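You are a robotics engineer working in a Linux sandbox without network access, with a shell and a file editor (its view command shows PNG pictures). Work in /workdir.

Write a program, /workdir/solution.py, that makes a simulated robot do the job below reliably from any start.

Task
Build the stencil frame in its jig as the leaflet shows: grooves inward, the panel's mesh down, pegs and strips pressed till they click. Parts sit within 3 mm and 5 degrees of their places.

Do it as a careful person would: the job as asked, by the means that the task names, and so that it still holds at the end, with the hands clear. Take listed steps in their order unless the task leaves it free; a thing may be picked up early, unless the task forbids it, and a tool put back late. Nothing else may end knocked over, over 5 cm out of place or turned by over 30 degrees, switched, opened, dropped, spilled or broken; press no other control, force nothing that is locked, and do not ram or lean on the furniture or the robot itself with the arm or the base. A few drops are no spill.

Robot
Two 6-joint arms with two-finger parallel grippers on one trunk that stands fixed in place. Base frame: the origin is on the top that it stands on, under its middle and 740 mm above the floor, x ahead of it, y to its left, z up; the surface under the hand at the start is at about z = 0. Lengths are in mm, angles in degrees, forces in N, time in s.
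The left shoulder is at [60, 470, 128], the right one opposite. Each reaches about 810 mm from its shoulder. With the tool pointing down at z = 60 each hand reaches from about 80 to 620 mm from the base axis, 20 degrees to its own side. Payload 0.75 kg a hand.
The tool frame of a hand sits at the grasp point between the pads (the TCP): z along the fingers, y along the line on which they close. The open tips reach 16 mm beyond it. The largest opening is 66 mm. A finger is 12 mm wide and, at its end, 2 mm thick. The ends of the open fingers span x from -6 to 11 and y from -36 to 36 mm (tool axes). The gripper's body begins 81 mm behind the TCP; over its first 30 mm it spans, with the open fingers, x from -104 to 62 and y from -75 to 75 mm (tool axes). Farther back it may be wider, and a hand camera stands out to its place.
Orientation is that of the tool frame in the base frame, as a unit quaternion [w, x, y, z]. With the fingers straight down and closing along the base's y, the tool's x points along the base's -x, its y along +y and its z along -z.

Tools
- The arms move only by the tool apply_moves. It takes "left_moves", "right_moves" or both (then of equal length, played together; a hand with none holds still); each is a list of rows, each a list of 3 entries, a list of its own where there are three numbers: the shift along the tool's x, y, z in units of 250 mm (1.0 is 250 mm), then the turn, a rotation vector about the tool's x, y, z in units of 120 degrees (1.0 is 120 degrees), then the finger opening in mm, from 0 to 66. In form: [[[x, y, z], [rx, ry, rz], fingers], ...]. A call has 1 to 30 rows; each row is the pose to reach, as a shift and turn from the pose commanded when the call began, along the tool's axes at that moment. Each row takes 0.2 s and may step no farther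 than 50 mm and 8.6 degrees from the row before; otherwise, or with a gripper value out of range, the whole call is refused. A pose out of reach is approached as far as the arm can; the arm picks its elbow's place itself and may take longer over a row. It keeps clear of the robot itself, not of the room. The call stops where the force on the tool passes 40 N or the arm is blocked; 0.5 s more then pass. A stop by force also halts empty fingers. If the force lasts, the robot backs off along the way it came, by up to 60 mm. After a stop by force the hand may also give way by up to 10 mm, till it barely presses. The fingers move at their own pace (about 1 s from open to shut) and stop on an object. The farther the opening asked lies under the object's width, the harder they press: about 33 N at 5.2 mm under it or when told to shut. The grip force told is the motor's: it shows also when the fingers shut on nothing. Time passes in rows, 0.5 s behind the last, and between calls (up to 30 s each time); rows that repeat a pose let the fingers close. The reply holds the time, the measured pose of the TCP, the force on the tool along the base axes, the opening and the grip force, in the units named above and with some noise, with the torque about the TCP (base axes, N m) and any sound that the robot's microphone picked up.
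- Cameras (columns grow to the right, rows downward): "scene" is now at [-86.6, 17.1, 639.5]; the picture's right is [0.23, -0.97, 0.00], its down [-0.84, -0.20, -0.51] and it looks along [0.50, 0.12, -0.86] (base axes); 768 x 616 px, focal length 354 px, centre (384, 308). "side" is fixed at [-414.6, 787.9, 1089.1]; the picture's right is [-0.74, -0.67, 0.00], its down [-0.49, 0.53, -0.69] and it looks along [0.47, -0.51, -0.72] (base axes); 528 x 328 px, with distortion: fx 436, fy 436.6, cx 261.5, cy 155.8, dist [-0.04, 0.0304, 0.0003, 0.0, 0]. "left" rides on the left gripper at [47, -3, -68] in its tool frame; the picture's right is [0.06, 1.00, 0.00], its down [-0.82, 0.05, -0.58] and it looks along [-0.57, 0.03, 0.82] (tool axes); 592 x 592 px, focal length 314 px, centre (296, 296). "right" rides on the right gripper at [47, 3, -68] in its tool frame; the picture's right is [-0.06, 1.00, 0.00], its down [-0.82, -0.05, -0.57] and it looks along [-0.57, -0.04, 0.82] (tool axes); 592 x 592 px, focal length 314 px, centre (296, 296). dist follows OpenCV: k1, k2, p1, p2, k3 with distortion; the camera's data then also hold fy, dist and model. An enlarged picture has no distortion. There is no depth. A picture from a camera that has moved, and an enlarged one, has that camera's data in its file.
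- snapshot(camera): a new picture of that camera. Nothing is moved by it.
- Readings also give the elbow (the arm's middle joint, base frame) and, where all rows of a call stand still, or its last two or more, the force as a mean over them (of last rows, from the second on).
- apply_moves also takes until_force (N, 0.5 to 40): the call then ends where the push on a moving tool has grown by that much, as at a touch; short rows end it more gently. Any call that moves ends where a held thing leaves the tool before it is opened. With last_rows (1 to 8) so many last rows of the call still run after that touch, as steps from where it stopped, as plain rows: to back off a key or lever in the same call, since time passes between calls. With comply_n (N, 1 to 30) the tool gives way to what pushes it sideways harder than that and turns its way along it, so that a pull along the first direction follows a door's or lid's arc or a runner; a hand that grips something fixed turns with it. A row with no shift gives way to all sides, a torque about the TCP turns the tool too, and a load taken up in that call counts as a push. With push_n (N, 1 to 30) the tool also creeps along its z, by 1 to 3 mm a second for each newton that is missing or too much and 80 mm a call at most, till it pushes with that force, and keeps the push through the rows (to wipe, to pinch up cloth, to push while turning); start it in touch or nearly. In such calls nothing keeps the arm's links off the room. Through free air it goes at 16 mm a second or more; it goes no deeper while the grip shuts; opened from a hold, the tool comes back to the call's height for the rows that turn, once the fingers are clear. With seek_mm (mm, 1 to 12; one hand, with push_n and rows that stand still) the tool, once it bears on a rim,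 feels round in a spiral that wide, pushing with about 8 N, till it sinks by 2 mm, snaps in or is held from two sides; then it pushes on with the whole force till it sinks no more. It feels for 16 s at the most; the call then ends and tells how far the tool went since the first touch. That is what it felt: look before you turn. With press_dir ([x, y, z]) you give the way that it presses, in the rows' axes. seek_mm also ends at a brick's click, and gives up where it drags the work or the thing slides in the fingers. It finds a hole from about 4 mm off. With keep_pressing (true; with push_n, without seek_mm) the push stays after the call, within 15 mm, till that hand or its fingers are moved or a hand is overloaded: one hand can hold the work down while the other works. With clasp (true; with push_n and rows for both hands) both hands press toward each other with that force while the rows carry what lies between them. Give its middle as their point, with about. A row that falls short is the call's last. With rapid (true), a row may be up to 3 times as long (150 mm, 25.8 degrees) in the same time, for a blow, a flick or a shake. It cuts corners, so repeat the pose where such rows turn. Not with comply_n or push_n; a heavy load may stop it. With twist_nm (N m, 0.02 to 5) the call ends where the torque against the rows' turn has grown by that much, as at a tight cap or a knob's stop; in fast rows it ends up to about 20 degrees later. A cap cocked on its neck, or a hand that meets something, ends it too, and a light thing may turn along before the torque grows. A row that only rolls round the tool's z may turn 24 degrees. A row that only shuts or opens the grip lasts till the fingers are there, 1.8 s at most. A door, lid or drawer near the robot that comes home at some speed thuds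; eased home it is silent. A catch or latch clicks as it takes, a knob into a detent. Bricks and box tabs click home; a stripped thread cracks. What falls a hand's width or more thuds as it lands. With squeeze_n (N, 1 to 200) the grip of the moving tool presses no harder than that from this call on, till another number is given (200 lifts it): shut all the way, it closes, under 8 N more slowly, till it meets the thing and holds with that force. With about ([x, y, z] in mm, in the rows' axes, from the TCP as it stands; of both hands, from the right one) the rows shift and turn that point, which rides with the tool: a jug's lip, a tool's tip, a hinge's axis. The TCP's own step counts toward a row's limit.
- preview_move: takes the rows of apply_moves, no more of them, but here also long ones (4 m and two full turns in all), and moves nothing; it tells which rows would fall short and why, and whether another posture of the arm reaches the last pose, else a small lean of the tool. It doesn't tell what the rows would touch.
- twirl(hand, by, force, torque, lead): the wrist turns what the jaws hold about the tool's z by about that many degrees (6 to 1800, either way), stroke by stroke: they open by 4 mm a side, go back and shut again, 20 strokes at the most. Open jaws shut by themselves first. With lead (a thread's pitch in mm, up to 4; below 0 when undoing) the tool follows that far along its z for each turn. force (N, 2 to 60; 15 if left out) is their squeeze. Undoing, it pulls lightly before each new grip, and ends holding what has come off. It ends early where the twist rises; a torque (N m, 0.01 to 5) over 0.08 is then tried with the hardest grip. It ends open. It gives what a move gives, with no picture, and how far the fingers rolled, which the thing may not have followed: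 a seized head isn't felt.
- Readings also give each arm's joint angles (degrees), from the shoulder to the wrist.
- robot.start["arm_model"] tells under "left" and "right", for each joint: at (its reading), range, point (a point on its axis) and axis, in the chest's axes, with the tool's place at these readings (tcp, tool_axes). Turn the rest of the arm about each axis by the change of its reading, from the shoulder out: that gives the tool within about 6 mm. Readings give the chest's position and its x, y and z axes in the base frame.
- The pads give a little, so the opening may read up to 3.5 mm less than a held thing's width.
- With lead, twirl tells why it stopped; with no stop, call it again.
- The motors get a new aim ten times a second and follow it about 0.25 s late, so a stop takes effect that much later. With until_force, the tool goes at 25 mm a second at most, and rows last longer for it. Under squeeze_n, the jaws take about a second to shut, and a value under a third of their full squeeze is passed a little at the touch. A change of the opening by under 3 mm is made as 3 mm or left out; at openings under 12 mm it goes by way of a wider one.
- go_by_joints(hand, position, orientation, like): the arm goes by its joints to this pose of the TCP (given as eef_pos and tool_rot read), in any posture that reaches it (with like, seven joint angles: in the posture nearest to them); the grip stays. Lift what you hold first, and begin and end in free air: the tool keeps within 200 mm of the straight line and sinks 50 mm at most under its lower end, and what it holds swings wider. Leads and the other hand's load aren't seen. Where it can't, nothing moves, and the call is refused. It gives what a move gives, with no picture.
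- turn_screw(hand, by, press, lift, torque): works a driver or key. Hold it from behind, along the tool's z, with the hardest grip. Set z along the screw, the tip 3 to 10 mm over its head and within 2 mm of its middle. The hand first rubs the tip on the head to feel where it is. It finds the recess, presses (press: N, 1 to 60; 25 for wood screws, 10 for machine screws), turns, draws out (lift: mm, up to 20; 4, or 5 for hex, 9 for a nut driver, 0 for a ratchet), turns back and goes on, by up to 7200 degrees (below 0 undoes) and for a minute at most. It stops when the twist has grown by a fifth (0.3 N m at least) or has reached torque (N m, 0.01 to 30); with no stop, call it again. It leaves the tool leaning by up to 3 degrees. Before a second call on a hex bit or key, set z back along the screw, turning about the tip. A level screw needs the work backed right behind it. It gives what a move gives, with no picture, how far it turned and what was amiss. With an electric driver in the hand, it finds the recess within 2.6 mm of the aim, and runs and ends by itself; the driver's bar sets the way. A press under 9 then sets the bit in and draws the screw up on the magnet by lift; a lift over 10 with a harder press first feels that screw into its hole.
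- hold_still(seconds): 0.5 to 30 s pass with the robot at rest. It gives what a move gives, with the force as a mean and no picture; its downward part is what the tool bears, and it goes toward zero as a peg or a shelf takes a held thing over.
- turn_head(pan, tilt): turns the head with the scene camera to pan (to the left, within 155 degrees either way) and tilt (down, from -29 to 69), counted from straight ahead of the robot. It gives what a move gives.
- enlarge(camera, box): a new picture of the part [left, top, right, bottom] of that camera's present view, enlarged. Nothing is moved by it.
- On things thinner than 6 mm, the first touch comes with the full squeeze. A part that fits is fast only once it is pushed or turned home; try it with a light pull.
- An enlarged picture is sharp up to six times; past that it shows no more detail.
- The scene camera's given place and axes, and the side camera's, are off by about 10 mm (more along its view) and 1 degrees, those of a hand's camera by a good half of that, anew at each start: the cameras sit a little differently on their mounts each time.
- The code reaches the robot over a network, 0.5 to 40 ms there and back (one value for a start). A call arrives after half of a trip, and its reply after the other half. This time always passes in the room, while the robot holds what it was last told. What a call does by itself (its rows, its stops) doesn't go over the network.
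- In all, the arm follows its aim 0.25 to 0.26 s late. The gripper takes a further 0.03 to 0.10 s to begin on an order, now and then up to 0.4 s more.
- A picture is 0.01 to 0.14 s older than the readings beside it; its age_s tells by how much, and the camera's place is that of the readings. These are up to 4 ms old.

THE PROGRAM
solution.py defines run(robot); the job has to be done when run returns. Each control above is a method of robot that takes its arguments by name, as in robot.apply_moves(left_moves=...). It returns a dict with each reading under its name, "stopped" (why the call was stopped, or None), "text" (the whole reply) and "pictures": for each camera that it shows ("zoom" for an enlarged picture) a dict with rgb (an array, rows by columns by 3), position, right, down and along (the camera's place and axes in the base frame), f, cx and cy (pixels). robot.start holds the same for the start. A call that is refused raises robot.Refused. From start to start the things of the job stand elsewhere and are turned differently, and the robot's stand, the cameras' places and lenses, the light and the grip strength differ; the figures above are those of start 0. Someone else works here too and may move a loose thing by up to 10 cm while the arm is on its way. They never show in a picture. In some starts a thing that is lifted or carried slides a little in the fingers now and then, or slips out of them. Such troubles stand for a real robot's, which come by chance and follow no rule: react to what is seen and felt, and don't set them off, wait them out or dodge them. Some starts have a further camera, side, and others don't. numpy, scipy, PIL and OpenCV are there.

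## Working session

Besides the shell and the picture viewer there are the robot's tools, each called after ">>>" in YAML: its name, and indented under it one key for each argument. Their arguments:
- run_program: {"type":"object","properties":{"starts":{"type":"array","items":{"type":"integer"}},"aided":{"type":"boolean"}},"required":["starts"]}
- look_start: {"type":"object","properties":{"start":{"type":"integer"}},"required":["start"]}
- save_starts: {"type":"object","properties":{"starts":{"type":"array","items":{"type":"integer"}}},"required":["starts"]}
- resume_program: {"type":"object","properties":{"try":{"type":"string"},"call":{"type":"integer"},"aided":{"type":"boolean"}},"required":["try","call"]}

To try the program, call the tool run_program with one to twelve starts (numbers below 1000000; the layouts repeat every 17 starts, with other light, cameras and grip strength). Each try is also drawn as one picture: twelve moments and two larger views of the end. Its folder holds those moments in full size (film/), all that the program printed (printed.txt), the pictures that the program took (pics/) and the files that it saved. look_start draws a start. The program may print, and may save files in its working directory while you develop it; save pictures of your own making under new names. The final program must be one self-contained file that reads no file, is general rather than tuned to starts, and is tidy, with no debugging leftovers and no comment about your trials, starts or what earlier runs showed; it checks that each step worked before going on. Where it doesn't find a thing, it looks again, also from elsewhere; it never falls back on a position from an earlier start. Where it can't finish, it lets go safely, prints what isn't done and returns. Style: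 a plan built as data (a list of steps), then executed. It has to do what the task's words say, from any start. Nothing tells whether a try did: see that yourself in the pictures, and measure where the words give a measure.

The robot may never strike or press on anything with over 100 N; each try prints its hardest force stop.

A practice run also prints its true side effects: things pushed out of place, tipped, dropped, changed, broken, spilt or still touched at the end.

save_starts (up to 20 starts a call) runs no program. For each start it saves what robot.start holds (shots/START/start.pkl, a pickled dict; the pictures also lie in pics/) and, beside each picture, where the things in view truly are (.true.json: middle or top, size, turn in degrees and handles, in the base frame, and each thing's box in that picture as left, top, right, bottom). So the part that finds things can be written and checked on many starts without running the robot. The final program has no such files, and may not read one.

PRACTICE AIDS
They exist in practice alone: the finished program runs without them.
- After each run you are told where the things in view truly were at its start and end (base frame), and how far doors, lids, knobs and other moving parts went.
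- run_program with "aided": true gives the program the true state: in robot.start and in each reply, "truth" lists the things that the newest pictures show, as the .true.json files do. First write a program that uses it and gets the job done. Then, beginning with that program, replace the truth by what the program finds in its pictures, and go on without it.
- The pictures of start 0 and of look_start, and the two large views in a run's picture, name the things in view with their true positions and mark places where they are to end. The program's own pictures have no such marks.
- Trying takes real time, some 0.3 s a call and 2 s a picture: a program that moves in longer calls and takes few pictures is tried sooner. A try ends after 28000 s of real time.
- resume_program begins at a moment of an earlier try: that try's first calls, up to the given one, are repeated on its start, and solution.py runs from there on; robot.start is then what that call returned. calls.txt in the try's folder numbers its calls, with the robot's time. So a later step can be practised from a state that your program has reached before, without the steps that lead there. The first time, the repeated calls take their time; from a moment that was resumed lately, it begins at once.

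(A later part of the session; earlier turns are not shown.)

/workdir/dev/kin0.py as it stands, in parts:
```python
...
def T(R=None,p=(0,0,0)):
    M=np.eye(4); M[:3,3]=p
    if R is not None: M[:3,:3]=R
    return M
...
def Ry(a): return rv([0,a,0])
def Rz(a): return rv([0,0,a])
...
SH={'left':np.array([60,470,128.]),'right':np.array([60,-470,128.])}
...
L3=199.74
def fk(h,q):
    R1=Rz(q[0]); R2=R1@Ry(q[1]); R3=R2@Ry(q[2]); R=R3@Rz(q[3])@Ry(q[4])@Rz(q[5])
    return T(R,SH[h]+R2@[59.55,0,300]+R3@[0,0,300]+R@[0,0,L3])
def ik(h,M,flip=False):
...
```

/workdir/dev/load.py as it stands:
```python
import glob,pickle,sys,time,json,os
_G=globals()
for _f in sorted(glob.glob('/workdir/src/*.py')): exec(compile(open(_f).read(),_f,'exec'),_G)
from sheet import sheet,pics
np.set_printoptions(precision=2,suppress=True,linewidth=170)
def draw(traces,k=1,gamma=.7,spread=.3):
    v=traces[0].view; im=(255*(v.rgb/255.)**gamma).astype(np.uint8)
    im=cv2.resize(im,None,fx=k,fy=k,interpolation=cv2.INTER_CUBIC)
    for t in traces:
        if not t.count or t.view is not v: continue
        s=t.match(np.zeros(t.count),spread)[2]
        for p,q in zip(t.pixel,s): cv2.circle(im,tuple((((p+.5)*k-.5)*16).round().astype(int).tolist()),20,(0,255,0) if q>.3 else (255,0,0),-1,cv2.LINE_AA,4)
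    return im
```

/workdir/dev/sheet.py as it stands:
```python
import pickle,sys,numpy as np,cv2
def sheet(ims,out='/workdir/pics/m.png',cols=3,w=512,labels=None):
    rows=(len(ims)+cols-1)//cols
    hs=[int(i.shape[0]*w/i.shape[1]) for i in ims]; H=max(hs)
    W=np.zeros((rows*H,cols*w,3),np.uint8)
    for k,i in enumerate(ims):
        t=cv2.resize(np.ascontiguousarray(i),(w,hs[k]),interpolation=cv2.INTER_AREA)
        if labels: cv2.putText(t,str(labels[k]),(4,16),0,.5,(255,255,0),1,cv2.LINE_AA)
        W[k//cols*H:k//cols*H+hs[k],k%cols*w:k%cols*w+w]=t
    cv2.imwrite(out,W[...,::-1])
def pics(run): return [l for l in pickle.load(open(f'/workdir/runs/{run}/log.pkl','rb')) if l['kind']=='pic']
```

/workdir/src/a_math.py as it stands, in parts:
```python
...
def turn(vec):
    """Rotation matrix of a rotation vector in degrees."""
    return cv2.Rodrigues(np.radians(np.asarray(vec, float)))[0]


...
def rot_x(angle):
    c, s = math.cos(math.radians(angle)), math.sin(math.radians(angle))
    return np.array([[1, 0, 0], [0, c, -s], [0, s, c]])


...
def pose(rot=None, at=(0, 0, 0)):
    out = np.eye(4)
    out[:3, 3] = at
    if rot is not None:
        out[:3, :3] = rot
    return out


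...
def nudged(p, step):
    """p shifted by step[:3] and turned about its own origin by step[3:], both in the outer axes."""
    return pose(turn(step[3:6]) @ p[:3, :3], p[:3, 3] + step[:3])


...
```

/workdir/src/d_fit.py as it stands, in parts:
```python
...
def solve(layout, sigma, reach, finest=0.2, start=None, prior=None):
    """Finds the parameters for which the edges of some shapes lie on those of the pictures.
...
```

View /workdir/start0/pics/000_scene.png

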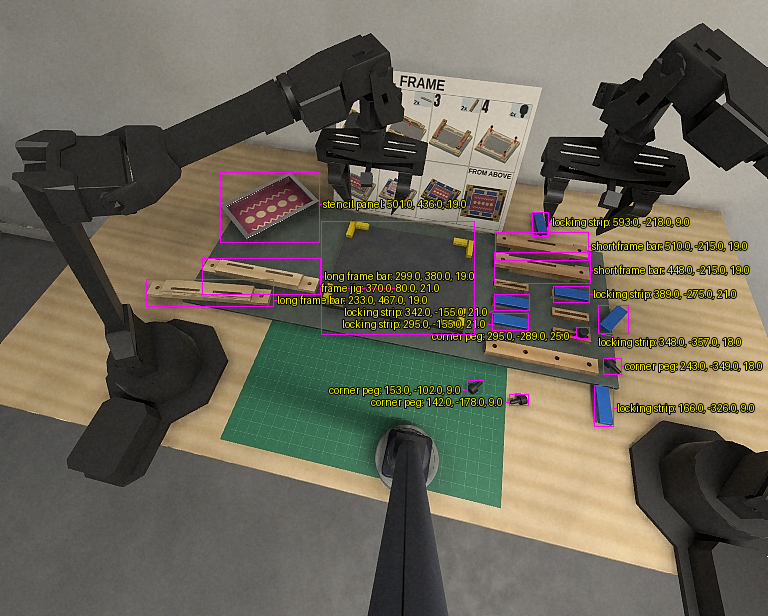

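View /workdir/pics/m.png

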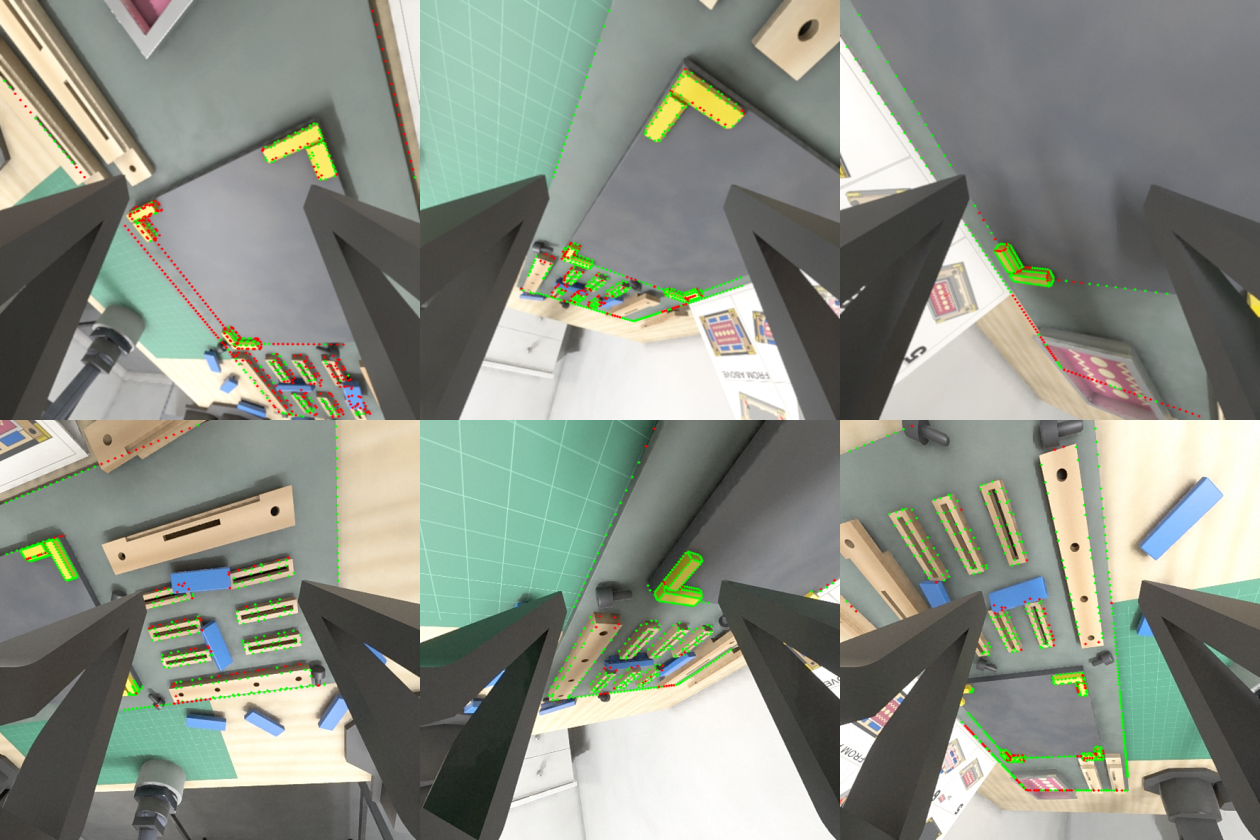

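```bash
cd /workdir/dev && cat > armfit.py <<'EOF'
from load import *
import kin0
from scipy.optimize import least_squares
D=pickle.load(open('armdata.pkl','rb'))
def jac(h,q):
    M=kin0.fk(h,q); return np.array([gap(M,kin0.fk(h,q+np.eye(6)[i]*.01))/.01 for i in range(6)]).T
for key,rows in D.items():
    h=key[1]; R=[r for r in rows if r['s']>.6]
    print(key,len(R),len(rows))
    for r in R:
        J=jac(h,r['q']); g=gap(r['Tm'],r['Tt']); dq=np.linalg.solve(J,g)
        qc=kin0.ik(h,r['cmd'])
        print(r['tag'][:1],'%.2f'%r['s'],np.round(r['q']).astype(int),'dq',dq,'play',r['q']-qc,'sd',np.sqrt(np.diag(r['cov']))[[0,3]])
EOF
python3 armfit.py | cut -c1-200
```

```text
('008_start2', 'left') 21 36
p 0.72 [-27  26  79 -21  86 108] dq [ 0.35 -1.13  1.81 -1.09 -2.85  3.73] play [-0.03  1.22  0.19  0.27 -0.04 -0.14] sd [0.19 0.04]
p 0.68 [-65  11  96   5  54 -78] dq [-0.25 -1.08  1.16 -2.37 -2.46  3.28] play [-0.2   2.31 -0.26  0.18  0.54 -0.18] sd [0.22 0.07]
p 0.71 [ -53   34   66   10   78 -158] dq [ 1.88  1.45 -2.29 -3.51 -0.37  2.28] play [-0.06  0.25  0.01 -0.38  0.13  0.  ] sd [0.37 0.04]
p 0.69 [-60  48  29   9 109 160] dq [-0.08 -1.93  3.46 -1.48 -4.1   2.78] play [ 0.22  0.76  0.01 -0.23  0.32 -0.12] sd [0.43 0.05]
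p 0.74 [-52  34  58   4  92 126] dq [ 0.08 -1.06  1.55 -1.22 -2.86  3.2 ] play [-0.18  2.62  0.04  0.17 -0.04  0.12] sd [0.64 0.07]
w 0.78 [-51  32  57   6  94 128] dq [ 0.08 -0.99  1.44 -1.21 -2.76  3.13] play [-0.26  2.53  1.17 -0.24 -0.33 -0.31] sd [0.46 0.05]
w 0.73 [-51  32  59   6  91 124] dq [ 0.08 -0.91  1.28 -1.16 -2.62  3.11] play [-0.25  2.48 -0.1  -0.25  0.29  0.13] sd [0.36 0.04]
p 0.65 [-40  28  64  -5  90  92] dq [ 0.27 -1.23  1.83 -1.14 -2.62  3.41] play [-0.2   0.06  1.21 -0.06 -0.51 -0.33] sd [0.31 0.04]
p 0.78 [-58   6 108   6  56 -69] dq [-0.38 -1.    0.95 -2.4  -2.06  3.03] play [-0.17  0.19 -0.43 -0.08  0.77  0.06] sd [0.34 0.06]
p 0.79 [-36   0 112  -5  57  17] dq [ 0.18 -1.39  1.78 -1.69 -2.19  3.38] play [-0.35  0.63 -0.23  0.61  0.48 -0.66] sd [0.3  0.04]
p 0.81 [-73  17  90  35  78 -11] dq [-0.23 -0.95  0.99 -2.13 -1.49  2.98] play [ 0.24  0.23  0.79 -0.5  -0.18  0.18] sd [0.36 0.04]
p 0.64 [ -58   37   51    2   86 -152] dq [-0.28 -1.34  2.09 -1.55 -3.66  2.82] play [-0.14  0.7   0.16  0.05  0.43  0.13] sd [0.23 0.02]
p 0.66 [-24   3 103 -15  76  56] dq [ 0.52 -1.28  1.64 -1.42 -2.07  3.69] play [-0.11  1.72  0.16  0.18 -0.07 -0.22] sd [0.27 0.03]
w 0.69 [-71  -3 115  18  62 -91] dq [-0.53 -1.33  1.25 -2.4  -2.7   2.72] play [ 0.01  1.8  -0.33 -0.54  0.13  0.4 ] sd [0.37 0.06]
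w 0.77 [-71  -1 115  14  58 -92] dq [-0.84 -0.94  0.87 -2.09 -2.31  2.55] play [ 0.    0.07 -0.24 -0.06  0.66  0.22] sd [0.37 0.04]
w 0.76 [-71  -1 113  14  62 -88] dq [-0.76 -0.86  0.81 -2.19 -2.23  2.62] play [-0.15  0.1   0.61 -0.08  0.06 -0.35] sd [0.37 0.04]
p 0.85 [ -62   35   68   15   89 -103] dq [-0.22 -1.32  1.84 -2.48 -3.12  2.68] play [ 0.21 -0.05  0.2  -0.04  0.24  0.11] sd [0.41 0.05]
p 0.66 [-34  37  55 -20  90 117] dq [ 0.23 -1.29  2.14 -0.99 -3.11  3.67] play [-0.06  0.15  0.85  0.24 -0.26  0.  ] sd [0.46 0.04]
p 0.67 [-87  -4 121  30  58 -61] dq [-0.87 -0.61  0.41 -2.31 -1.5   2.7 ] play [-0.07  0.26 -0.14 -0.27  0.57 -0.12] sd [0.25 0.04]
p 0.66 [-40  -8 113 -20  77   9] dq [ 0.07 -1.42  1.46 -1.94 -1.88  3.38] play [-0.25  0.02  0.83  0.46 -0.33 -0.55] sd [0.25 0.05]
p 0.76 [-66   3 105  14  77 -27] dq [-0.16 -1.14  0.8  -2.63 -1.42  3.26] play [ 0.1   0.16  0.71 -0.07 -0.11 -0.02] sd [0.21 0.05]
('008_start2', 'right') 23 36
p 0.67 [  31    7   87    0   77 -137] dq [-0.47  0.55 -0.75  0.13  0.43  0.55] play [-0.14  0.18  0.8   0.03  0.13  0.1 ] sd [0.49 0.05]
p 0.73 [62  8 99  0 77 12] dq [-0.71  0.04 -0.13  1.33  1.53  0.09] play [-0.08  0.27 -0.38  0.    0.43 -0.06] sd [0.17 0.03]
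p 0.71 [32  4 93  3 91 -9] dq [-0.67  0.33 -0.44  0.96  1.66  0.21] play [ 0.26  1.96  1.01 -0.32 -0.3   0.23] sd [0.35 0.05]
p 0.72 [ 78  29  80 -24  58 156] dq [-0.38 -0.09  0.18  1.   -0.44  0.46] play [-0.04  0.55 -0.69  0.57  0.5  -0.37] sd [0.16 0.03]
p 0.67 [ 37  22  84  19  67 -45] dq [-0.62  0.39 -0.58  0.43  1.73  0.47] play [ 0.09  1.63 -0.27 -0.28  0.38  0.12] sd [0.11 0.02]
p 0.74 [ 52  41  55  -5  85 137] dq [-0.38 -0.02  0.04  1.2  -0.29  0.44] play [-0.07  0.47 -0.41  0.11  0.27  0.03] sd [0.17 0.03]
p 0.62 [ 52 -30 148  25  34  24] dq [-0.85 -0.05 -0.07  2.23  1.6  -0.99] play [ 0.06 -0.28 -0.4  -0.89  0.64  1.08] sd [0.23 0.03]
w 0.63 [ 53 -28 147  27  36  25] dq [-0.79 -0.16  0.06  2.18  1.52 -0.83] play [ 0.    0.03  0.63 -0.23 -0.    0.17] sd [0.24 0.03]
w 0.63 [ 54 -30 147  27  36  26] dq [-0.77 -0.1   0.04  2.2   1.49 -0.82] play [ 0.22  1.28  0.63 -0.57  0.18  0.63] sd [0.24 0.03]
w 0.61 [ 54 -31 149  23  32  22] dq [-0.89 -0.14  0.01  2.36  1.64 -1.09] play [ 0.29  0.83 -0.11 -0.2   0.52  0.55] sd [0.25 0.03]
w 0.61 [ 52 -28 147  23  36  22] dq [-0.93 -0.11  0.02  2.3   1.61 -1.04] play [ 0.64 -0.31  0.75 -0.88  0.08  1.31] sd [0.25 0.04]
w 0.66 [ 54 -31 150  27  36  22] dq [-0.78 -0.11  0.01  1.97  1.6  -0.68] play [ 0.39  0.89  0.08 -0.48  0.    0.77] sd [0.28 0.04]
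p 0.72 [ 84  34  70 -24  90 149] dq [-0.36 -0.21  0.29  1.07 -0.43  0.62] play [-0.    0.43 -0.59  0.18  0.3  -0.27] sd [0.18 0.04]
p 0.66 [ 67  45  34   1 114  90] dq [-0.45 -0.41  0.78  1.69 -0.03  0.76] play [ 0.12  0.56  0.59 -0.09 -0.34  0.12] sd [0.23 0.05]
p 0.66 [ 54  16  76  -3  97 -28] dq [-0.58  0.19 -0.26  0.6   1.55  0.26] play [ 0.07  2.35 -0.07  0.02  0.07  0.19] sd [0.26 0.03]
p 0.65 [  53   11   92  -13   77 -151] dq [-0.35  0.36 -0.46  0.11  0.14  0.63] play [-0.06  0.06  0.96  0.03 -0.32  0.2 ] sd [0.38 0.08]
p 0.72 [ 64  -2 103   9  74  47] dq [-0.68  0.   -0.09  1.74  1.24 -0.  ] play [-0.14  1.93 -0.04 -0.1   0.07 -0.28] sd [0.38 0.07]
p 0.64 [45  8 99  4 85 39] dq [-0.62 -0.01 -0.07  1.51  1.18  0.24] play [ 0.04  0.22  0.12 -0.08  0.24 -0.02] sd [0.3  0.05]
p 0.64 [ 49 -19 121  -1  73 -29] dq [-1.05  0.26 -0.34  0.82  1.61 -0.15] play [-0.13 -0.14  0.99 -0.03 -0.38  0.18] sd [0.23 0.02]
p 0.64 [ 21   4 103  33  63 161] dq [-0.39  0.38 -0.57  0.9  -0.01  0.6 ] play [ 0.16 -0.08  0.98 -0.23 -0.05 -0.33] sd [0.16 0.05]
p 0.71 [ 37  -2 116  13  68  16] dq [-0.69  0.14 -0.21  1.39  1.51  0.02] play [ 0.02 -0.11 -0.15 -0.39  0.29  0.35] sd [0.21 0.03]
p 0.66 [ 60  13  86   4  92 122] dq [-0.43  0.22 -0.25  1.36  0.13  0.54] play [-0.19  2.22 -0.09 -0.04 -0.14 -0.31] sd [0.44 0.07]
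p 0.61 [ 54  31  69  -7  81 -85] dq [-0.56  0.33 -0.64  0.04  1.27  0.4 ] play [ 0.01  0.42 -0.41 -0.08  0.28 -0.12] sd [0.15 0.03]
('008_start9', 'left') 22 36
p 0.65 [-39  36  50  -3  98 130] dq [-0.02 -0.36  0.72  0.36 -1.14 -2.06] play [ 0.16  0.38  0.75  0.19  0.   -0.27] sd [0.24 0.05]
p 0.72 [-65  11  96   6  54 -78] dq [ 0.02  0.02 -0.1  -1.75  0.   -1.42] play [-0.28  2.04 -0.01  0.31  0.28 -0.31] sd [0.17 0.07]
p 0.63 [-60  48  30   9 108 160] dq [-0.12 -0.85  1.71  0.03 -1.99 -2.37] play [ 0.14  0.57  0.58 -0.18  0.08 -0.22] sd [0.66 0.06]
w 0.63 [-51  32  56   6  95 128] dq [-0.12 -0.43  0.8   0.41 -1.22 -2.29] play [-0.09  2.42  0.42 -0.04  0.18 -0.17] sd [0.55 0.14]
w 0.66 [-51  32  59   6  91 124] dq [-0.03 -0.35  0.68  0.35 -1.14 -2.33] play [-0.05  2.46 -0.11 -0.15  0.13  0.3 ] sd [0.4  0.08]
w 0.61 [-53  32  57   2  94 124] dq [-0.26  0.02  0.08  0.59 -0.69 -2.23] play [ 0.22  2.45  0.71 -0.08 -0.1   0.13] sd [0.81 0.1 ]
p 0.65 [-47 -11 124 -14  56  27] dq [-0.01 -0.01 -0.   -0.15  0.63 -2.27] play [-0.12  1.16 -0.17  0.25  0.42  0.01] sd [0.15 0.03]
p 0.64 [-84   2 118  40  60 -66] dq [-0.24  0.11 -0.11 -1.17  0.24 -2.09] play [ 0.01  0.02 -0.32 -0.28  0.55  0.1 ] sd [0.18 0.05]
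p 0.71 [-58   6 108   6  56 -69] dq [-0.16  0.06 -0.01 -1.32 -0.01 -1.83] play [-0.33  0.13 -0.45  0.17  0.79 -0.28] sd [0.32 0.06]
p 0.73 [-73  17  90  35  78 -11] dq [-0.14  0.01  0.03 -0.61  0.71 -2.49] play [-0.    0.22  0.91 -0.14 -0.16 -0.  ] sd [0.36 0.04]
p 0.60 [ -58   37   51    3   86 -152] dq [-0.15 -0.27  0.59 -0.64 -1.46 -2.31] play [-0.24  0.58  0.47  0.35  0.36 -0.06] sd [0.2  0.02]
p 0.63 [-72  -2 114  16  61 -90] dq [-0.27  0.05 -0.06 -1.32 -0.27 -2.05] play [-0.07  1.11 -0.31  0.06  0.69  0.06] sd [0.32 0.05]
w 0.64 [-73  -1 115  15  58 -88] dq [-0.32  0.08 -0.06 -1.31 -0.24 -2.06] play [ 0.07  0.25 -0.3   0.16  0.47 -0.29] sd [0.31 0.05]
w 0.67 [-71  -3 115  18  62 -91] dq [-0.33  0.15 -0.16 -1.24 -0.13 -2.19] play [-0.16  1.94 -0.32 -0.14 -0.04  0.34] sd [0.3  0.05]
w 0.61 [-71  -1 115  14  58 -92] dq [-0.27  0.05 -0.08 -1.31 -0.32 -2.02] play [-0.01  0.27 -0.14 -0.04  0.39  0.06] sd [0.31 0.05]
w 0.63 [-73  -3 113  14  62 -92] dq [-0.3   0.1  -0.08 -1.23 -0.28 -2.12] play [ 0.38  1.78  0.82 -0.13 -0.11  0.06] sd [0.35 0.04]
w 0.65 [-71  -1 113  14  62 -88] dq [-0.26  0.06 -0.08 -1.32 -0.25 -2.07] play [ 0.03  0.19  0.59 -0.14  0.19  0.  ] sd [0.32 0.05]
p 0.65 [ -57   15  101   23   48 -132] dq [-0.02  3.45 -5.89 -2.62  4.72 -2.32] play [-0.11  0.08 -0.13 -0.1   0.49  0.07] sd [0.43 0.1 ]
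p 0.67 [ -62   35   67   15   89 -103] dq [ 0.34  0.02 -0.5  -1.88 -0.31 -2.42] play [ 0.11  0.43 -0.54 -0.01  0.63  0.22] sd [0.7  0.08]
p 0.66 [-52  11  95 -10  76  30] dq [-0.09 -0.05  0.13 -0.09  0.47 -2.31] play [-0.09  0.17 -0.2   0.2   0.4  -0.24] sd [0.13 0.03]
p 0.61 [-62 -18 135  17  45 -57] dq [-0.42  0.26 -0.07 -0.8   0.12 -2.41] play [ 0.03  0.06 -0.6  -0.3   0.92  0.34] sd [0.24 0.04]
p 0.72 [-66   3 105  14  77 -27] dq [-0.02 -0.06 -0.15 -1.1   0.76 -2.08] play [ 0.17  0.03  0.96 -0.16  0.05  0.08] sd [0.16 0.05]
('008_start9', 'right') 35 36
p 0.80 [  31    7   87    0   77 -137] dq [ 0.77 -0.22  0.35 -1.8  -1.52  0.12] play [-0.11  0.11  0.8   0.11  0.12  0.24] sd [0.52 0.06]
p 0.78 [62  8 99  0 77 12] dq [ 0.68 -0.33  0.63 -0.36 -0.76 -0.26] play [-0.08  0.1  -0.29  0.16  0.33  0.04] sd [0.14 0.03]
p 0.78 [32  4 93  3 91 -9] dq [ 0.49 -0.66  0.94 -0.74 -0.7  -0.35] play [ 0.33  2.17  0.72 -0.22 -0.15  0.45] sd [0.32 0.04]
p 0.74 [ 43  17  91   7  73 -67] dq [ 0.54 -0.19  0.28 -1.5  -0.65 -0.08] play [ 0.   -0.   -0.11 -0.37  0.22  0.37] sd [0.18 0.03]
p 0.84 [ 78  29  81 -24  58 156] dq [ 1.04  0.09  0.19 -1.25 -1.7   0.33] play [-0.07  0.12  0.05  0.14  0.12  0.12] sd [0.17 0.03]
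p 0.73 [ 66  30  57  13  88 105] dq [ 0.97 -0.57  1.19 -0.55 -2.37  0.01] play [ 0.18  0.13  1.19 -0.19 -0.53  0.32] sd [0.25 0.03]
p 0.79 [ 37  22  84  19  67 -44] dq [ 0.45 -0.37  0.79 -1.27 -0.91 -0.34] play [ 0.24  1.64 -0.13 -0.22  0.23  0.39] sd [0.11 0.02]
p 0.83 [ 52  40  55  -5  85 137] dq [ 0.92 -0.62  1.23 -0.88 -2.46  0.06] play [-0.09  0.2   0.08  0.16 -0.1  -0.17] sd [0.18 0.03]
p 0.66 [ 52 -30 148  25  34  23] dq [ 1.62 -0.91  0.64 -1.34 -0.97  1.01] play [-0.06 -0.47 -0.22 -0.03  0.56  0.05] sd [0.24 0.04]
w 0.69 [ 53 -28 147  27  36  25] dq [ 1.77 -0.85  0.79 -1.15 -1.33  0.97] play [ 0.11 -0.15  0.91 -0.42 -0.23  0.46] sd [0.24 0.03]
w 0.66 [ 53 -30 147  27  36  25] dq [ 1.71 -0.89  0.75 -1.23 -1.22  0.99] play [ 0.12  1.34  0.64 -0.09  0.19  0.03] sd [0.25 0.04]
w 0.63 [ 53 -31 149  24  32  21] dq [ 1.63 -0.87  0.72 -1.27 -0.99  0.99] play [-0.08  0.91 -0.09  0.39  0.39 -0.32] sd [0.27 0.04]
w 0.68 [ 51 -28 147  23  36  21] dq [ 1.49 -0.79  0.76 -1.05 -1.08  0.66] play [ 0.16 -0.22  0.84 -0.03 -0.    0.01] sd [0.26 0.03]
w 0.67 [ 53 -31 149  27  36  21] dq [ 1.92 -0.84  0.66 -1.49 -1.18  1.44] play [-0.01  1.1  -0.17 -0.7   0.16  0.4 ] sd [0.28 0.04]
p 0.83 [ 84  33  71 -24  90 149] dq [ 1.01  0.15 -0.   -0.71 -1.67  0.04] play [-0.1   0.07  0.01  0.13 -0.06 -0.17] sd [0.2  0.05]
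p 0.75 [ 67  45  35   1 114  90] dq [ 0.85 -0.99  2.11 -0.16 -2.53  0.29] play [ 0.1   0.28  1.02 -0.05 -0.35  0.3 ] sd [0.24 0.05]
p 0.80 [ 54  16  76  -3  97 -28] dq [ 0.64 -0.27  0.59 -0.98 -0.63 -0.19] play [ 0.19  2.27  0.09 -0.03  0.03  0.28] sd [0.24 0.02]
p 0.71 [ 41  22  69  -1  92 -62] dq [ 0.47 -0.22  0.54 -1.35 -0.76 -0.39] play [ 0.1   0.03  1.17  0.02 -0.12  0.42] sd [0.22 0.03]
p 0.66 [ 25   5 111  13  52 -99] dq [ 0.52 -0.35  0.43 -2.03 -1.08  0.35] play [ 0.23  0.1  -0.48 -0.32  0.48  0.29] sd [0.15 0.02]
p 0.80 [  53   11   92  -13   77 -151] dq [ 1.06  0.1   0.13 -1.73 -1.47  0.36] play [-0.21  0.1   0.9   0.28 -0.23  0.05] sd [0.35 0.07]
p 0.78 [ 64  -2 103   9  74  47] dq [ 0.74 -0.49  0.59  0.01 -0.95 -0.34] play [-0.08  1.82  0.09 -0.12 -0.14 -0.04] sd [0.29 0.07]
p 0.79 [ 45   8 100   5  85  39] dq [ 0.75 -0.75  1.09 -0.23 -1.22 -0.11] play [ 0.02  0.04  0.34  0.19  0.09 -0.09] sd [0.27 0.04]
p 0.63 [ 47 -32 146 -10  38   5] dq [ 1.04 -0.81  0.62 -1.02 -0.21  0.11] play [ 0.07 -0.48 -0.25  0.69  0.63 -0.53] sd [0.17 0.03]
w 0.64 [ 48 -30 148 -13  40   4] dq [ 1.   -0.74  0.66 -0.82 -0.27 -0.05] play [ 0.04 -0.38 -0.01 -0.01 -0.13  0.43] sd [0.15 0.03]
w 0.62 [ 48 -29 146 -13  36   4] dq [ 1.26 -0.62  0.67 -1.38 -0.35  0.59] play [ 0.17 -0.1   1.01 -0.22  0.25  0.32] sd [0.16 0.03]
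w 0.64 [ 48 -32 146  -8  36   7] dq [ 1.17 -0.65  0.68 -1.27 -0.41  0.36] play [ 0.09  1.03  0.69  0.31  0.1  -0.42] sd [0.18 0.04]
w 0.61 [ 46 -30 148 -13  36   8] dq [ 1.11 -0.72  0.75 -1.01 -0.44  0.14] play [ 0.32 -0.4  -0.01 -0.03  0.07  0.28] sd [0.15 0.03]
p 0.73 [ 49 -19 121  -1  73 -29] dq [ 0.7  -0.25  0.37 -1.02 -0.39 -0.06] play [ 0.04 -0.17  0.99  0.05 -0.16  0.14] sd [0.23 0.02]
p 0.77 [ 21   4 103  33  63 161] dq [ 0.88 -0.59  0.6  -1.28 -2.34  0.16] play [ 0.12  0.1   0.87 -0.08 -0.07 -0.32] sd [0.2  0.06]
p 0.66 [ 18  -2 122  32  51 -77] dq [ 0.39 -0.59  0.66 -1.86 -0.96  0.08] play [ 0.12 -0.14 -0.31 -0.34  0.58  0.42] sd [0.11 0.02]
p 0.69 [ 36  11 100  -3  65 -81] dq [ 0.59 -0.28  0.28 -1.75 -0.69  0.11] play [-0.08 -0.15  0.07  0.25  0.2  -0.09] sd [0.16 0.02]
p 0.81 [ 37  -2 116  13  68  16] dq [ 0.66 -0.76  1.   -0.46 -0.98 -0.34] play [-0.1  -0.05 -0.19 -0.02  0.19  0.21] sd [0.21 0.03]
p 0.66 [  47   17   80    3   71 -107] dq [ 0.68 -0.04  0.15 -1.88 -1.12  0.16] play [-0.21  0.11  1.01  0.22 -0.18  0.09] sd [0.19 0.05]
p 0.79 [ 60  13  86   4  92 122] dq [ 1.16 -0.21  0.52 -0.54 -2.04  0.39] play [-0.28  2.22 -0.05  0.05 -0.23 -0.32] sd [0.4  0.07]
p 0.77 [ 54  31  69  -7  81 -85] dq [ 0.58 -0.05 -0.07 -1.6  -0.47 -0.13] play [ 0.16  0.39 -0.31  0.24  0.36  0.05] sd [0.14 0.03]
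```

```bash
cd /workdir/dev && cat > armfit.py <<'EOF'
from load import *
import kin0
from kin0 import Rz,Ry,SH,L3,T
from scipy.optimize import least_squares
D=pickle.load(open('armdata.pkl','rb'))
def torques(h,q):
    R1=Rz(q[0]); R2=R1@Ry(q[1]); R3=R2@Ry(q[2]); R4=R3@Rz(q[3]); R5=R4@Ry(q[4]); R=R5@Rz(q[5])
    s=SH[h]; e=s+R2@[59.55,0,300]; w=e+R3@[0,0,300]
    ms=[(0.79,s+R2@[20,0,206]),(0.32,e+R3@[0,0,105]),(0.41,e+R3@[0,0,250]),(0.11,w+R5@[0,0,46]),(0.6,w+R@[-10,0,110])]
    out=[]
    for i,(p,a,k) in enumerate([(s,UP,0),(s,R1[:,1],0),(e,R1[:,1],1),(w,R3[:,2],2),(w,R4[:,1],3),(w,R[:,2],4)]):
        out.append(sum(np.cross(c-p,[0,0,-9.81e-3*m])@a for m,c in ms[k:]))
    return np.array(out)
def model(x,r,h):
    q=r['q']+x[:6]+x[12:18]*r['tq']+x[24:30]*r['pl']
    return nudged(kin0.fk(h,q)@pose(turn(x[9:12]),x[6:9]),x[18:24]*[1,1,1,0,0,0]) 
for name,sig in (('off',[3]*6+[1e-4]*24),('off+tool',[3]*6+[5,5,5,2,2,2]+[1e-4]*18),('+compl',[3]*6+[5,5,5,2,2,2]+[1e-4,.3,.5,2,2,1e-4]+[1e-4]*12),('+base',[3]*6+[5,5,5,2,2,2]+[1e-4,.3,.5,2,2,1e-4]+[3]*6+[1e-4]*6),('+play',[3]*6+[5,5,5,2,2,2]+[1e-4,.3,.5,2,2,1e-4]+[1e-4]*6+[.3]*6)):
  print(name); sig=np.array(sig)
  for key,rows in D.items():
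    h=key[1]; R=[r for r in rows if r['s']>.6]
    for r in R: r['tq']=torques(h,r['q']); r['pl']=r['q']-kin0.ik(h,r['cmd'])
    def res(u):
        x=u*sig; return np.r_[np.concatenate([gap(model(x,r,h),r['Tt'])/[.5,.5,.5,.12,.12,.12] for r in R]),u]
    s=least_squares(res,np.zeros(30),loss='cauchy',f_scale=1.5); x=s.x*sig
    G=np.array([gap(model(x,r,h),r['Tt']) for r in R])
    print(key[0][4:],h[0],'mad',1.48*np.median(abs(G),0),'off',x[:6],'tool',x[6:12],'\n       k',x[13:17],'base',x[18:21],'pl',x[24:])
EOF
python3 armfit.py | cut -c1-220
```

```text
off
start2 l mad [7.36 3.48 0.76 0.52 0.89 0.13] off [-0.06 -0.48  0.57 -1.37 -2.26  3.06] tool [ 0. -0.  0.  0.  0.  0.] 
       k [ 0.  0.  0. -0.] base [-0.  0. -0.] pl [-0. -0.  0.  0. -0. -0.]
start2 r mad [0.82 1.27 0.47 0.73 0.21 0.16] off [-0.39  0.16 -0.29  1.    1.63  0.48] tool [ 0. -0. -0. -0.  0.  0.] 
       k [ 0. -0. -0.  0.] base [ 0. -0.  0.] pl [ 0.  0.  0. -0.  0. -0.]
start9 l mad [1.34 1.46 0.34 0.73 0.36 0.29] off [-0.2   0.01  0.02 -1.15 -0.25 -2.12] tool [ 0. -0. -0. -0.  0. -0.] 
       k [-0.  0.  0.  0.] base [-0. -0.  0.] pl [ 0. -0. -0.  0.  0. -0.]
start9 r mad [5.72 1.51 0.66 0.56 0.26 0.17] off [ 0.44 -0.04  0.17 -0.87 -0.69 -0.4 ] tool [ 0.  0.  0. -0.  0. -0.] 
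       k [0. 0. 0. 0.] base [-0. -0.  0.] pl [-0.  0.  0. -0.  0.  0.]
off+tool
start2 l mad [1.12 1.35 2.08 0.07 0.19 0.13] off [-0.02 -0.83  1.07 -1.79 -2.39  2.26] tool [ 3.22 -1.78 -0.91  0.23  0.52  0.87] 
       k [ 0.  0.  0. -0.] base [-0.  0. -0.] pl [ 0.  0.  0.  0.  0. -0.]
start2 r mad [0.4  0.34 0.28 0.06 0.08 0.04] off [-0.5   0.19 -0.2   0.85  0.65  0.28] tool [ 3.3  -0.31 -0.58 -0.29  0.88  0.13] 
       k [-0.  0. -0.  0.] base [ 0. -0. -0.] pl [ 0.  0.  0. -0. -0.  0.]
start9 l mad [0.63 0.34 0.4  0.09 0.12 0.05] off [-0.16 -0.04 -0.1  -0.35 -0.08 -1.68] tool [ 3.29 -0.45  0.9   0.05  0.9  -0.69] 
       k [ 0.  0.  0. -0.] base [-0.  0. -0.] pl [-0.  0.  0.  0. -0. -0.]
start9 r mad [0.49 0.79 0.77 0.13 0.22 0.07] off [ 0.75 -0.13  0.45 -0.99 -1.41 -0.03] tool [ 3.95  0.79 -1.14 -0.31  0.63 -0.01] 
       k [ 0. -0.  0. -0.] base [-0. -0.  0.] pl [-0.  0.  0. -0. -0. -0.]
+compl
start2 l mad [0.99 1.61 0.58 0.17 0.15 0.09] off [-0.05 -1.41 -0.23 -1.74 -2.32  2.24] tool [ 3.19 -1.42 -0.15  0.12  0.56  0.87] 
       k [ 0.09  0.39  0.58 -0.47] base [-0.  0. -0.] pl [-0.  0.  0.  0.  0. -0.]
start2 r mad [0.28 0.31 0.27 0.08 0.07 0.03] off [-0.5   0.23 -0.06  0.85  0.64  0.28] tool [ 3.27 -0.35 -0.63 -0.28  0.87  0.12] 
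       k [-0.01 -0.04 -0.28  0.15] base [ 0. -0. -0.] pl [ 0.  0.  0. -0. -0.  0.]
start9 l mad [0.67 0.37 0.24 0.11 0.15 0.05] off [-0.16 -0.19 -0.35 -0.34 -0.06 -1.68] tool [ 3.3  -0.5   1.22  0.03  0.9  -0.69] 
       k [0.02 0.08 0.15 0.09] base [-0.  0. -0.] pl [-0.  0.  0. -0. -0. -0.]
start9 r mad [0.51 0.6  0.61 0.19 0.14 0.05] off [ 0.76 -0.51  0.42 -0.99 -1.42 -0.02] tool [ 3.92  0.61 -0.62 -0.28  0.64 -0.01] 
       k [ 0.05  0.04  0.43 -0.14] base [-0.  0.  0.] pl [-0.  0.  0. -0. -0. -0.]
+base
start2 l mad [0.3  0.28 0.49 0.07 0.09 0.06] off [ 0.55 -0.15 -0.5  -1.78 -2.07  2.72] tool [ 3.2  -0.05  0.29  0.3   0.54  0.98] 
       k [ 0.02  0.12  0.17 -0.03] base [-6.99  1.15  0.63] pl [-0. -0.  0.  0. -0. -0.]
start2 r mad [0.39 0.26 0.21 0.05 0.05 0.04] off [-0.3   0.22 -0.05  0.86  0.62  0.41] tool [ 3.36 -0.02 -0.21 -0.28  0.84  0.18] 
       k [-0.01 -0.04 -0.15  0.09] base [ 1.27 -0.94  0.35] pl [ 0.  0.  0. -0. -0.  0.]
start9 l mad [0.23 0.19 0.23 0.06 0.06 0.03] off [ 0.04  0.2  -0.53 -0.39  0.14 -1.51] tool [ 3.32 -0.08  0.37  0.09  0.92 -0.63] 
       k [-0.   -0.03 -0.17  0.3 ] base [-1.99  0.72 -1.53] pl [-0.  0.  0. -0. -0. -0.]
start9 r mad [0.18 0.21 0.53 0.04 0.07 0.05] off [ 0.21  0.14 -0.49 -1.   -1.33 -0.41] tool [ 3.4  -0.55 -0.14 -0.32  0.66 -0.18] 
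       k [ 0.    0.17 -0.07 -0.05] base [-4.91  0.95  0.58] pl [ 0.  0.  0. -0. -0. -0.]
+play
start2 l mad [0.98 1.76 0.43 0.17 0.16 0.07] off [-0.07 -1.46 -0.33 -1.78 -2.3   2.23] tool [ 3.34 -1.21  0.1   0.14  0.58  0.86] 
       k [ 0.09  0.42  0.32 -0.74] base [-0.  0. -0.] pl [-0.16  0.    0.04  0.03  0.16 -0.15]
start2 r mad [0.25 0.34 0.24 0.07 0.06 0.03] off [-0.5   0.22  0.1   0.85  0.64  0.27] tool [ 3.26 -0.4  -0.65 -0.28  0.86  0.12] 
       k [-0.   -0.09 -0.25  0.14] base [ 0. -0.  0.] pl [ 0.09  0.02  0.04 -0.01  0.04  0.04]
start9 l mad [0.6  0.42 0.25 0.1  0.14 0.06] off [-0.17 -0.19 -0.32 -0.33 -0.05 -1.68] tool [ 3.32 -0.47  1.25  0.03  0.9  -0.69] 
       k [0.02 0.07 0.23 0.1 ] base [-0.  0. -0.] pl [-0.13  0.    0.01 -0.11  0.01 -0.08]
start9 r mad [0.7  0.66 0.46 0.18 0.14 0.05] off [ 0.77 -0.52  1.17 -0.99 -1.41 -0.01] tool [ 3.9   0.61 -0.64 -0.29  0.64 -0.  ] 
       k [ 0.05 -0.19  0.46 -0.08] base [-0.  0.  0.] pl [-0.17  0.02  0.08 -0.07 -0.01 -0.11]
```

```bash
cd /workdir/dev && cat > armfit2.py <<'EOF'
from load import *
import kin0
from kin0 import Rz,Ry,SH,L3,T
from scipy.optimize import least_squares
exec(open('armfit.py').read().split('def model')[0].split("D=pickle")[1].join(['D=pickle','']))
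G=dict(off=[2]*6,tool=[1.5,1.5,1.5,.5,.5,.5],k=[1e-4,.1,.2,.5,.5,1e-4],base=[4]*3,tilt=[.5,.5],link=[3]*9,twist=[.5]*4,gain=[.01]*6,sin=[.5]*12)
def model(p,r,h):
    q=r['q']; q=q+p['off']+p['k']*(r['tq']-[0,6,3,0,0,0])+p['gain']*(q-[0,10,90,0,80,0])+p['sin'][:6]*np.sin(np.radians(q))+p['sin'][6:]*np.cos(np.radians(q))
    w=p['twist']
    R1=turn(np.r_[p['tilt'],0])@Rz(q[0])@rot_x(w[0]); R2=R1@Ry(q[1])@rot_x(w[1]); R3=R2@Ry(q[2])@rot_x(w[2]); R=R3@Rz(q[3])@rot_x(w[3])@Ry(q[4])@Rz(q[5])
    l=p['link']
    M=T(R,SH[h]+p['base']+R1@l[:3]+R2@([59.55,0,300]+l[3:6])+R3@([0,0,300]+l[6:])+R@[0,0,L3])
    return M@pose(turn(p['tool'][3:]+[0,.75,0]),p['tool'][:3]+[3.3,0,0])
for use in ('off tool base','off tool base k','off tool base tilt','off tool link','off tool link k','off tool sin','off tool gain','off tool base link','off tool base link k tilt twist','off tool base link k tilt twist gain sin'):
  print('==',use); use=use.split(); sig=np.concatenate([G[k] for k in use]); cuts=np.cumsum([len(G[k]) for k in use])[:-1]
  def P(u):
      p={k:np.zeros(len(v)) for k,v in G.items()}; p.update(zip(use,np.split(u*sig,cuts))); return p
  for key,rows in D.items():
    h=key[1]; R=[r for r in rows if r['s']>.6]
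    for r in R: r['tq']=torques(h,r['q'])
    def res(u):
        p=P(u); return np.r_[np.concatenate([gap(model(p,r,h),r['Tt'])/[.4,.4,.4,.1,.1,.1] for r in R]),u]
    s=least_squares(res,np.zeros(len(sig)),loss='cauchy',f_scale=2); p=P(s.x)
    E=np.array([gap(model(p,r,h),r['Tt']) for r in R])
    print(key[0][4:],h[0],'cost %.0f'%s.cost,'mad',1.48*np.median(abs(E),0),*[f'{k} {p[k]}' for k in use[2:] if len(use)<6])
EOF
python3 armfit2.py | cut -c1-220
```

```text
== off tool base
start2 l cost 94 mad [0.2  0.23 0.54 0.06 0.12 0.07] base [-7.28  1.46  0.94]
start2 r cost 21 mad [0.41 0.25 0.22 0.04 0.05 0.04] base [ 1.54 -0.87  0.37]
start9 l cost 95 mad [0.22 0.2  0.23 0.06 0.1  0.03] base [-1.88  0.54 -1.6 ]
start9 r cost 56 mad [0.23 0.25 0.56 0.04 0.08 0.05] base [-4.88  0.9   0.49]
== off tool base k
start2 l cost 92 mad [0.29 0.28 0.48 0.06 0.1  0.06] base [-7.03  1.15  0.61] k [-0.    0.02  0.08  0.15 -0.   -0.  ]
start2 r cost 20 mad [0.39 0.27 0.21 0.05 0.06 0.04] base [ 1.29 -0.95  0.39] k [-0.   -0.01 -0.03 -0.14  0.09  0.  ]
start9 l cost 94 mad [0.21 0.18 0.22 0.06 0.07 0.03] base [-1.97  0.65 -1.7 ] k [-0.   -0.    0.   -0.16  0.22  0.  ]
start9 r cost 55 mad [0.19 0.21 0.53 0.04 0.07 0.05] base [-4.89  0.94  0.56] k [ 0.    0.    0.14 -0.06 -0.04  0.  ]
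== off tool base tilt
start2 l cost 81 mad [0.27 0.16 0.3  0.05 0.08 0.03] base [-7.83  0.46 -0.25] tilt [-0.02  0.27]
start2 r cost 20 mad [0.39 0.29 0.12 0.04 0.04 0.04] base [ 1.37 -0.74  0.51] tilt [0.04 0.05]
start9 l cost 94 mad [0.22 0.2  0.23 0.07 0.06 0.03] base [-1.8   0.61 -1.43] tilt [-0.17 -0.12]
start9 r cost 47 mad [0.22 0.2  0.63 0.04 0.05 0.04] base [-4.41  0.63  0.2 ] tilt [-0.19 -0.03]
== off tool link
start2 l cost 129 mad [0.64 0.8  0.4  0.06 0.14 0.05] link [ 0.96 -0.74 -1.57 -0.45 -0.74 -2.12 -0.55 -0.74 -4.37]
start2 r cost 30 mad [0.51 0.25 0.15 0.05 0.06 0.04] link [ 0.91 -0.29  1.7   0.09 -0.29 -0.22  1.57 -0.29 -0.34]
start9 l cost 96 mad [0.26 0.25 0.23 0.07 0.09 0.03] link [ 1.31 -0.35 -3.49  0.05 -0.35 -0.41 -0.81 -0.35 -1.9 ]
start9 r cost 87 mad [0.42 0.59 0.48 0.04 0.07 0.05] link [ 1.6   1.35  0.86 -0.23  1.35 -0.64  1.38  1.35 -2.55]
== off tool link k
start2 l cost 126 mad [0.6  0.69 0.41 0.07 0.1  0.06] link [ 0.9  -0.64 -1.45 -0.47 -0.64 -1.89 -0.49 -0.64 -4.1 ] k [ 0.    0.01  0.06  0.28 -0.33 -0.  ]
start2 r cost 26 mad [0.39 0.26 0.17 0.06 0.05 0.03] link [ 0.27 -0.21  1.07  0.23 -0.21 -0.07  1.38 -0.21 -0.54] k [ 0.   -0.03  0.01 -0.21 -0.07  0.  ]
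start9 l cost 95 mad [0.27 0.25 0.22 0.05 0.07 0.04] link [ 1.17 -0.38 -3.15  0.09 -0.38 -0.53 -0.65 -0.38 -2.07] k [ 0.   -0.01  0.01 -0.11  0.21 -0.  ]
start9 r cost 86 mad [0.4  0.61 0.48 0.03 0.07 0.05] link [ 2.24  1.34  0.61 -0.34  1.34 -0.76  1.11  1.34 -2.71] k [-0.    0.02 -0.12  0.05  0.14  0.  ]
== off tool sin
start2 l cost 142 mad [0.32 0.77 0.47 0.14 0.14 0.12] sin [-0.02  0.2   0.07 -0.24  0.01  0.21  1.23 -0.08  0.51 -0.19  0.63  0.13]
start2 r cost 26 mad [0.24 0.26 0.26 0.06 0.05 0.02] sin [-0.12 -0.04 -0.25  0.11 -0.06  0.01 -0.04  0.57  0.12 -0.32  0.08  0.01]
start9 l cost 102 mad [0.3  0.26 0.23 0.1  0.11 0.07] sin [ 0.05 -0.05 -0.19 -0.03 -0.    0.08  0.41  0.21  0.24  0.06  0.41 -0.02]
start9 r cost 152 mad [0.65 0.43 0.52 0.17 0.18 0.07] sin [ 0.32  0.16 -0.13 -0.14 -0.09  0.02  0.19  0.23  0.19  0.08  0.07  0.01]
== off tool gain
start2 l cost 150 mad [0.46 0.75 0.46 0.2  0.16 0.14] gain [ 0.01  0.   -0.01 -0.01 -0.01  0.  ]
start2 r cost 29 mad [0.31 0.3  0.21 0.08 0.05 0.02] gain [-0. -0. -0.  0. -0.  0.]
start9 l cost 103 mad [0.33 0.25 0.22 0.09 0.11 0.08] gain [ 0.01 -0.   -0.   -0.   -0.01  0.  ]
start9 r cost 154 mad [0.69 0.52 0.48 0.17 0.18 0.06] gain [ 0.  0. -0. -0. -0.  0.]
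== off tool base link
start2 l cost 91 mad [0.28 0.14 0.37 0.05 0.11 0.06] base [-7.27  0.98 -0.3 ] link [ 1.92  0.25 -0.17 -0.01  0.25  0.03 -0.26  0.25 -1.72]
start2 r cost 18 mad [0.27 0.16 0.18 0.04 0.05 0.04] base [ 1.91 -1.08  0.46] link [ 0.73  0.27  0.26  0.1   0.27  0.03  1.01  0.27 -0.51]
start9 l cost 94 mad [0.24 0.24 0.21 0.06 0.1  0.04] base [-1.73  0.64 -1.78] link [ 2.14 -0.08 -0.98  0.13 -0.08 -0.03 -0.26 -0.08 -1.42]
start9 r cost 47 mad [0.2  0.22 0.49 0.03 0.07 0.05] base [-4.28  0.2  -0.04] link [ 2.6   0.42 -0.02 -0.03  0.42  0.17  0.36  0.42 -1.84]
== off tool base link k tilt twist
start2 l cost 79 mad [0.24 0.21 0.29 0.04 0.06 0.04]
start2 r cost 13 mad [0.19 0.2  0.12 0.06 0.05 0.03]
start9 l cost 91 mad [0.21 0.19 0.22 0.06 0.04 0.04]
start9 r cost 39 mad [0.18 0.23 0.39 0.04 0.05 0.04]
== off tool base link k tilt twist gain sin
start2 l cost 76 mad [0.13 0.23 0.22 0.06 0.07 0.05]
start2 r cost 11 mad [0.17 0.11 0.14 0.05 0.04 0.03]
start9 l cost 90 mad [0.22 0.15 0.23 0.07 0.05 0.04]
start9 r cost 37 mad [0.14 0.2  0.46 0.04 0.05 0.04]
```

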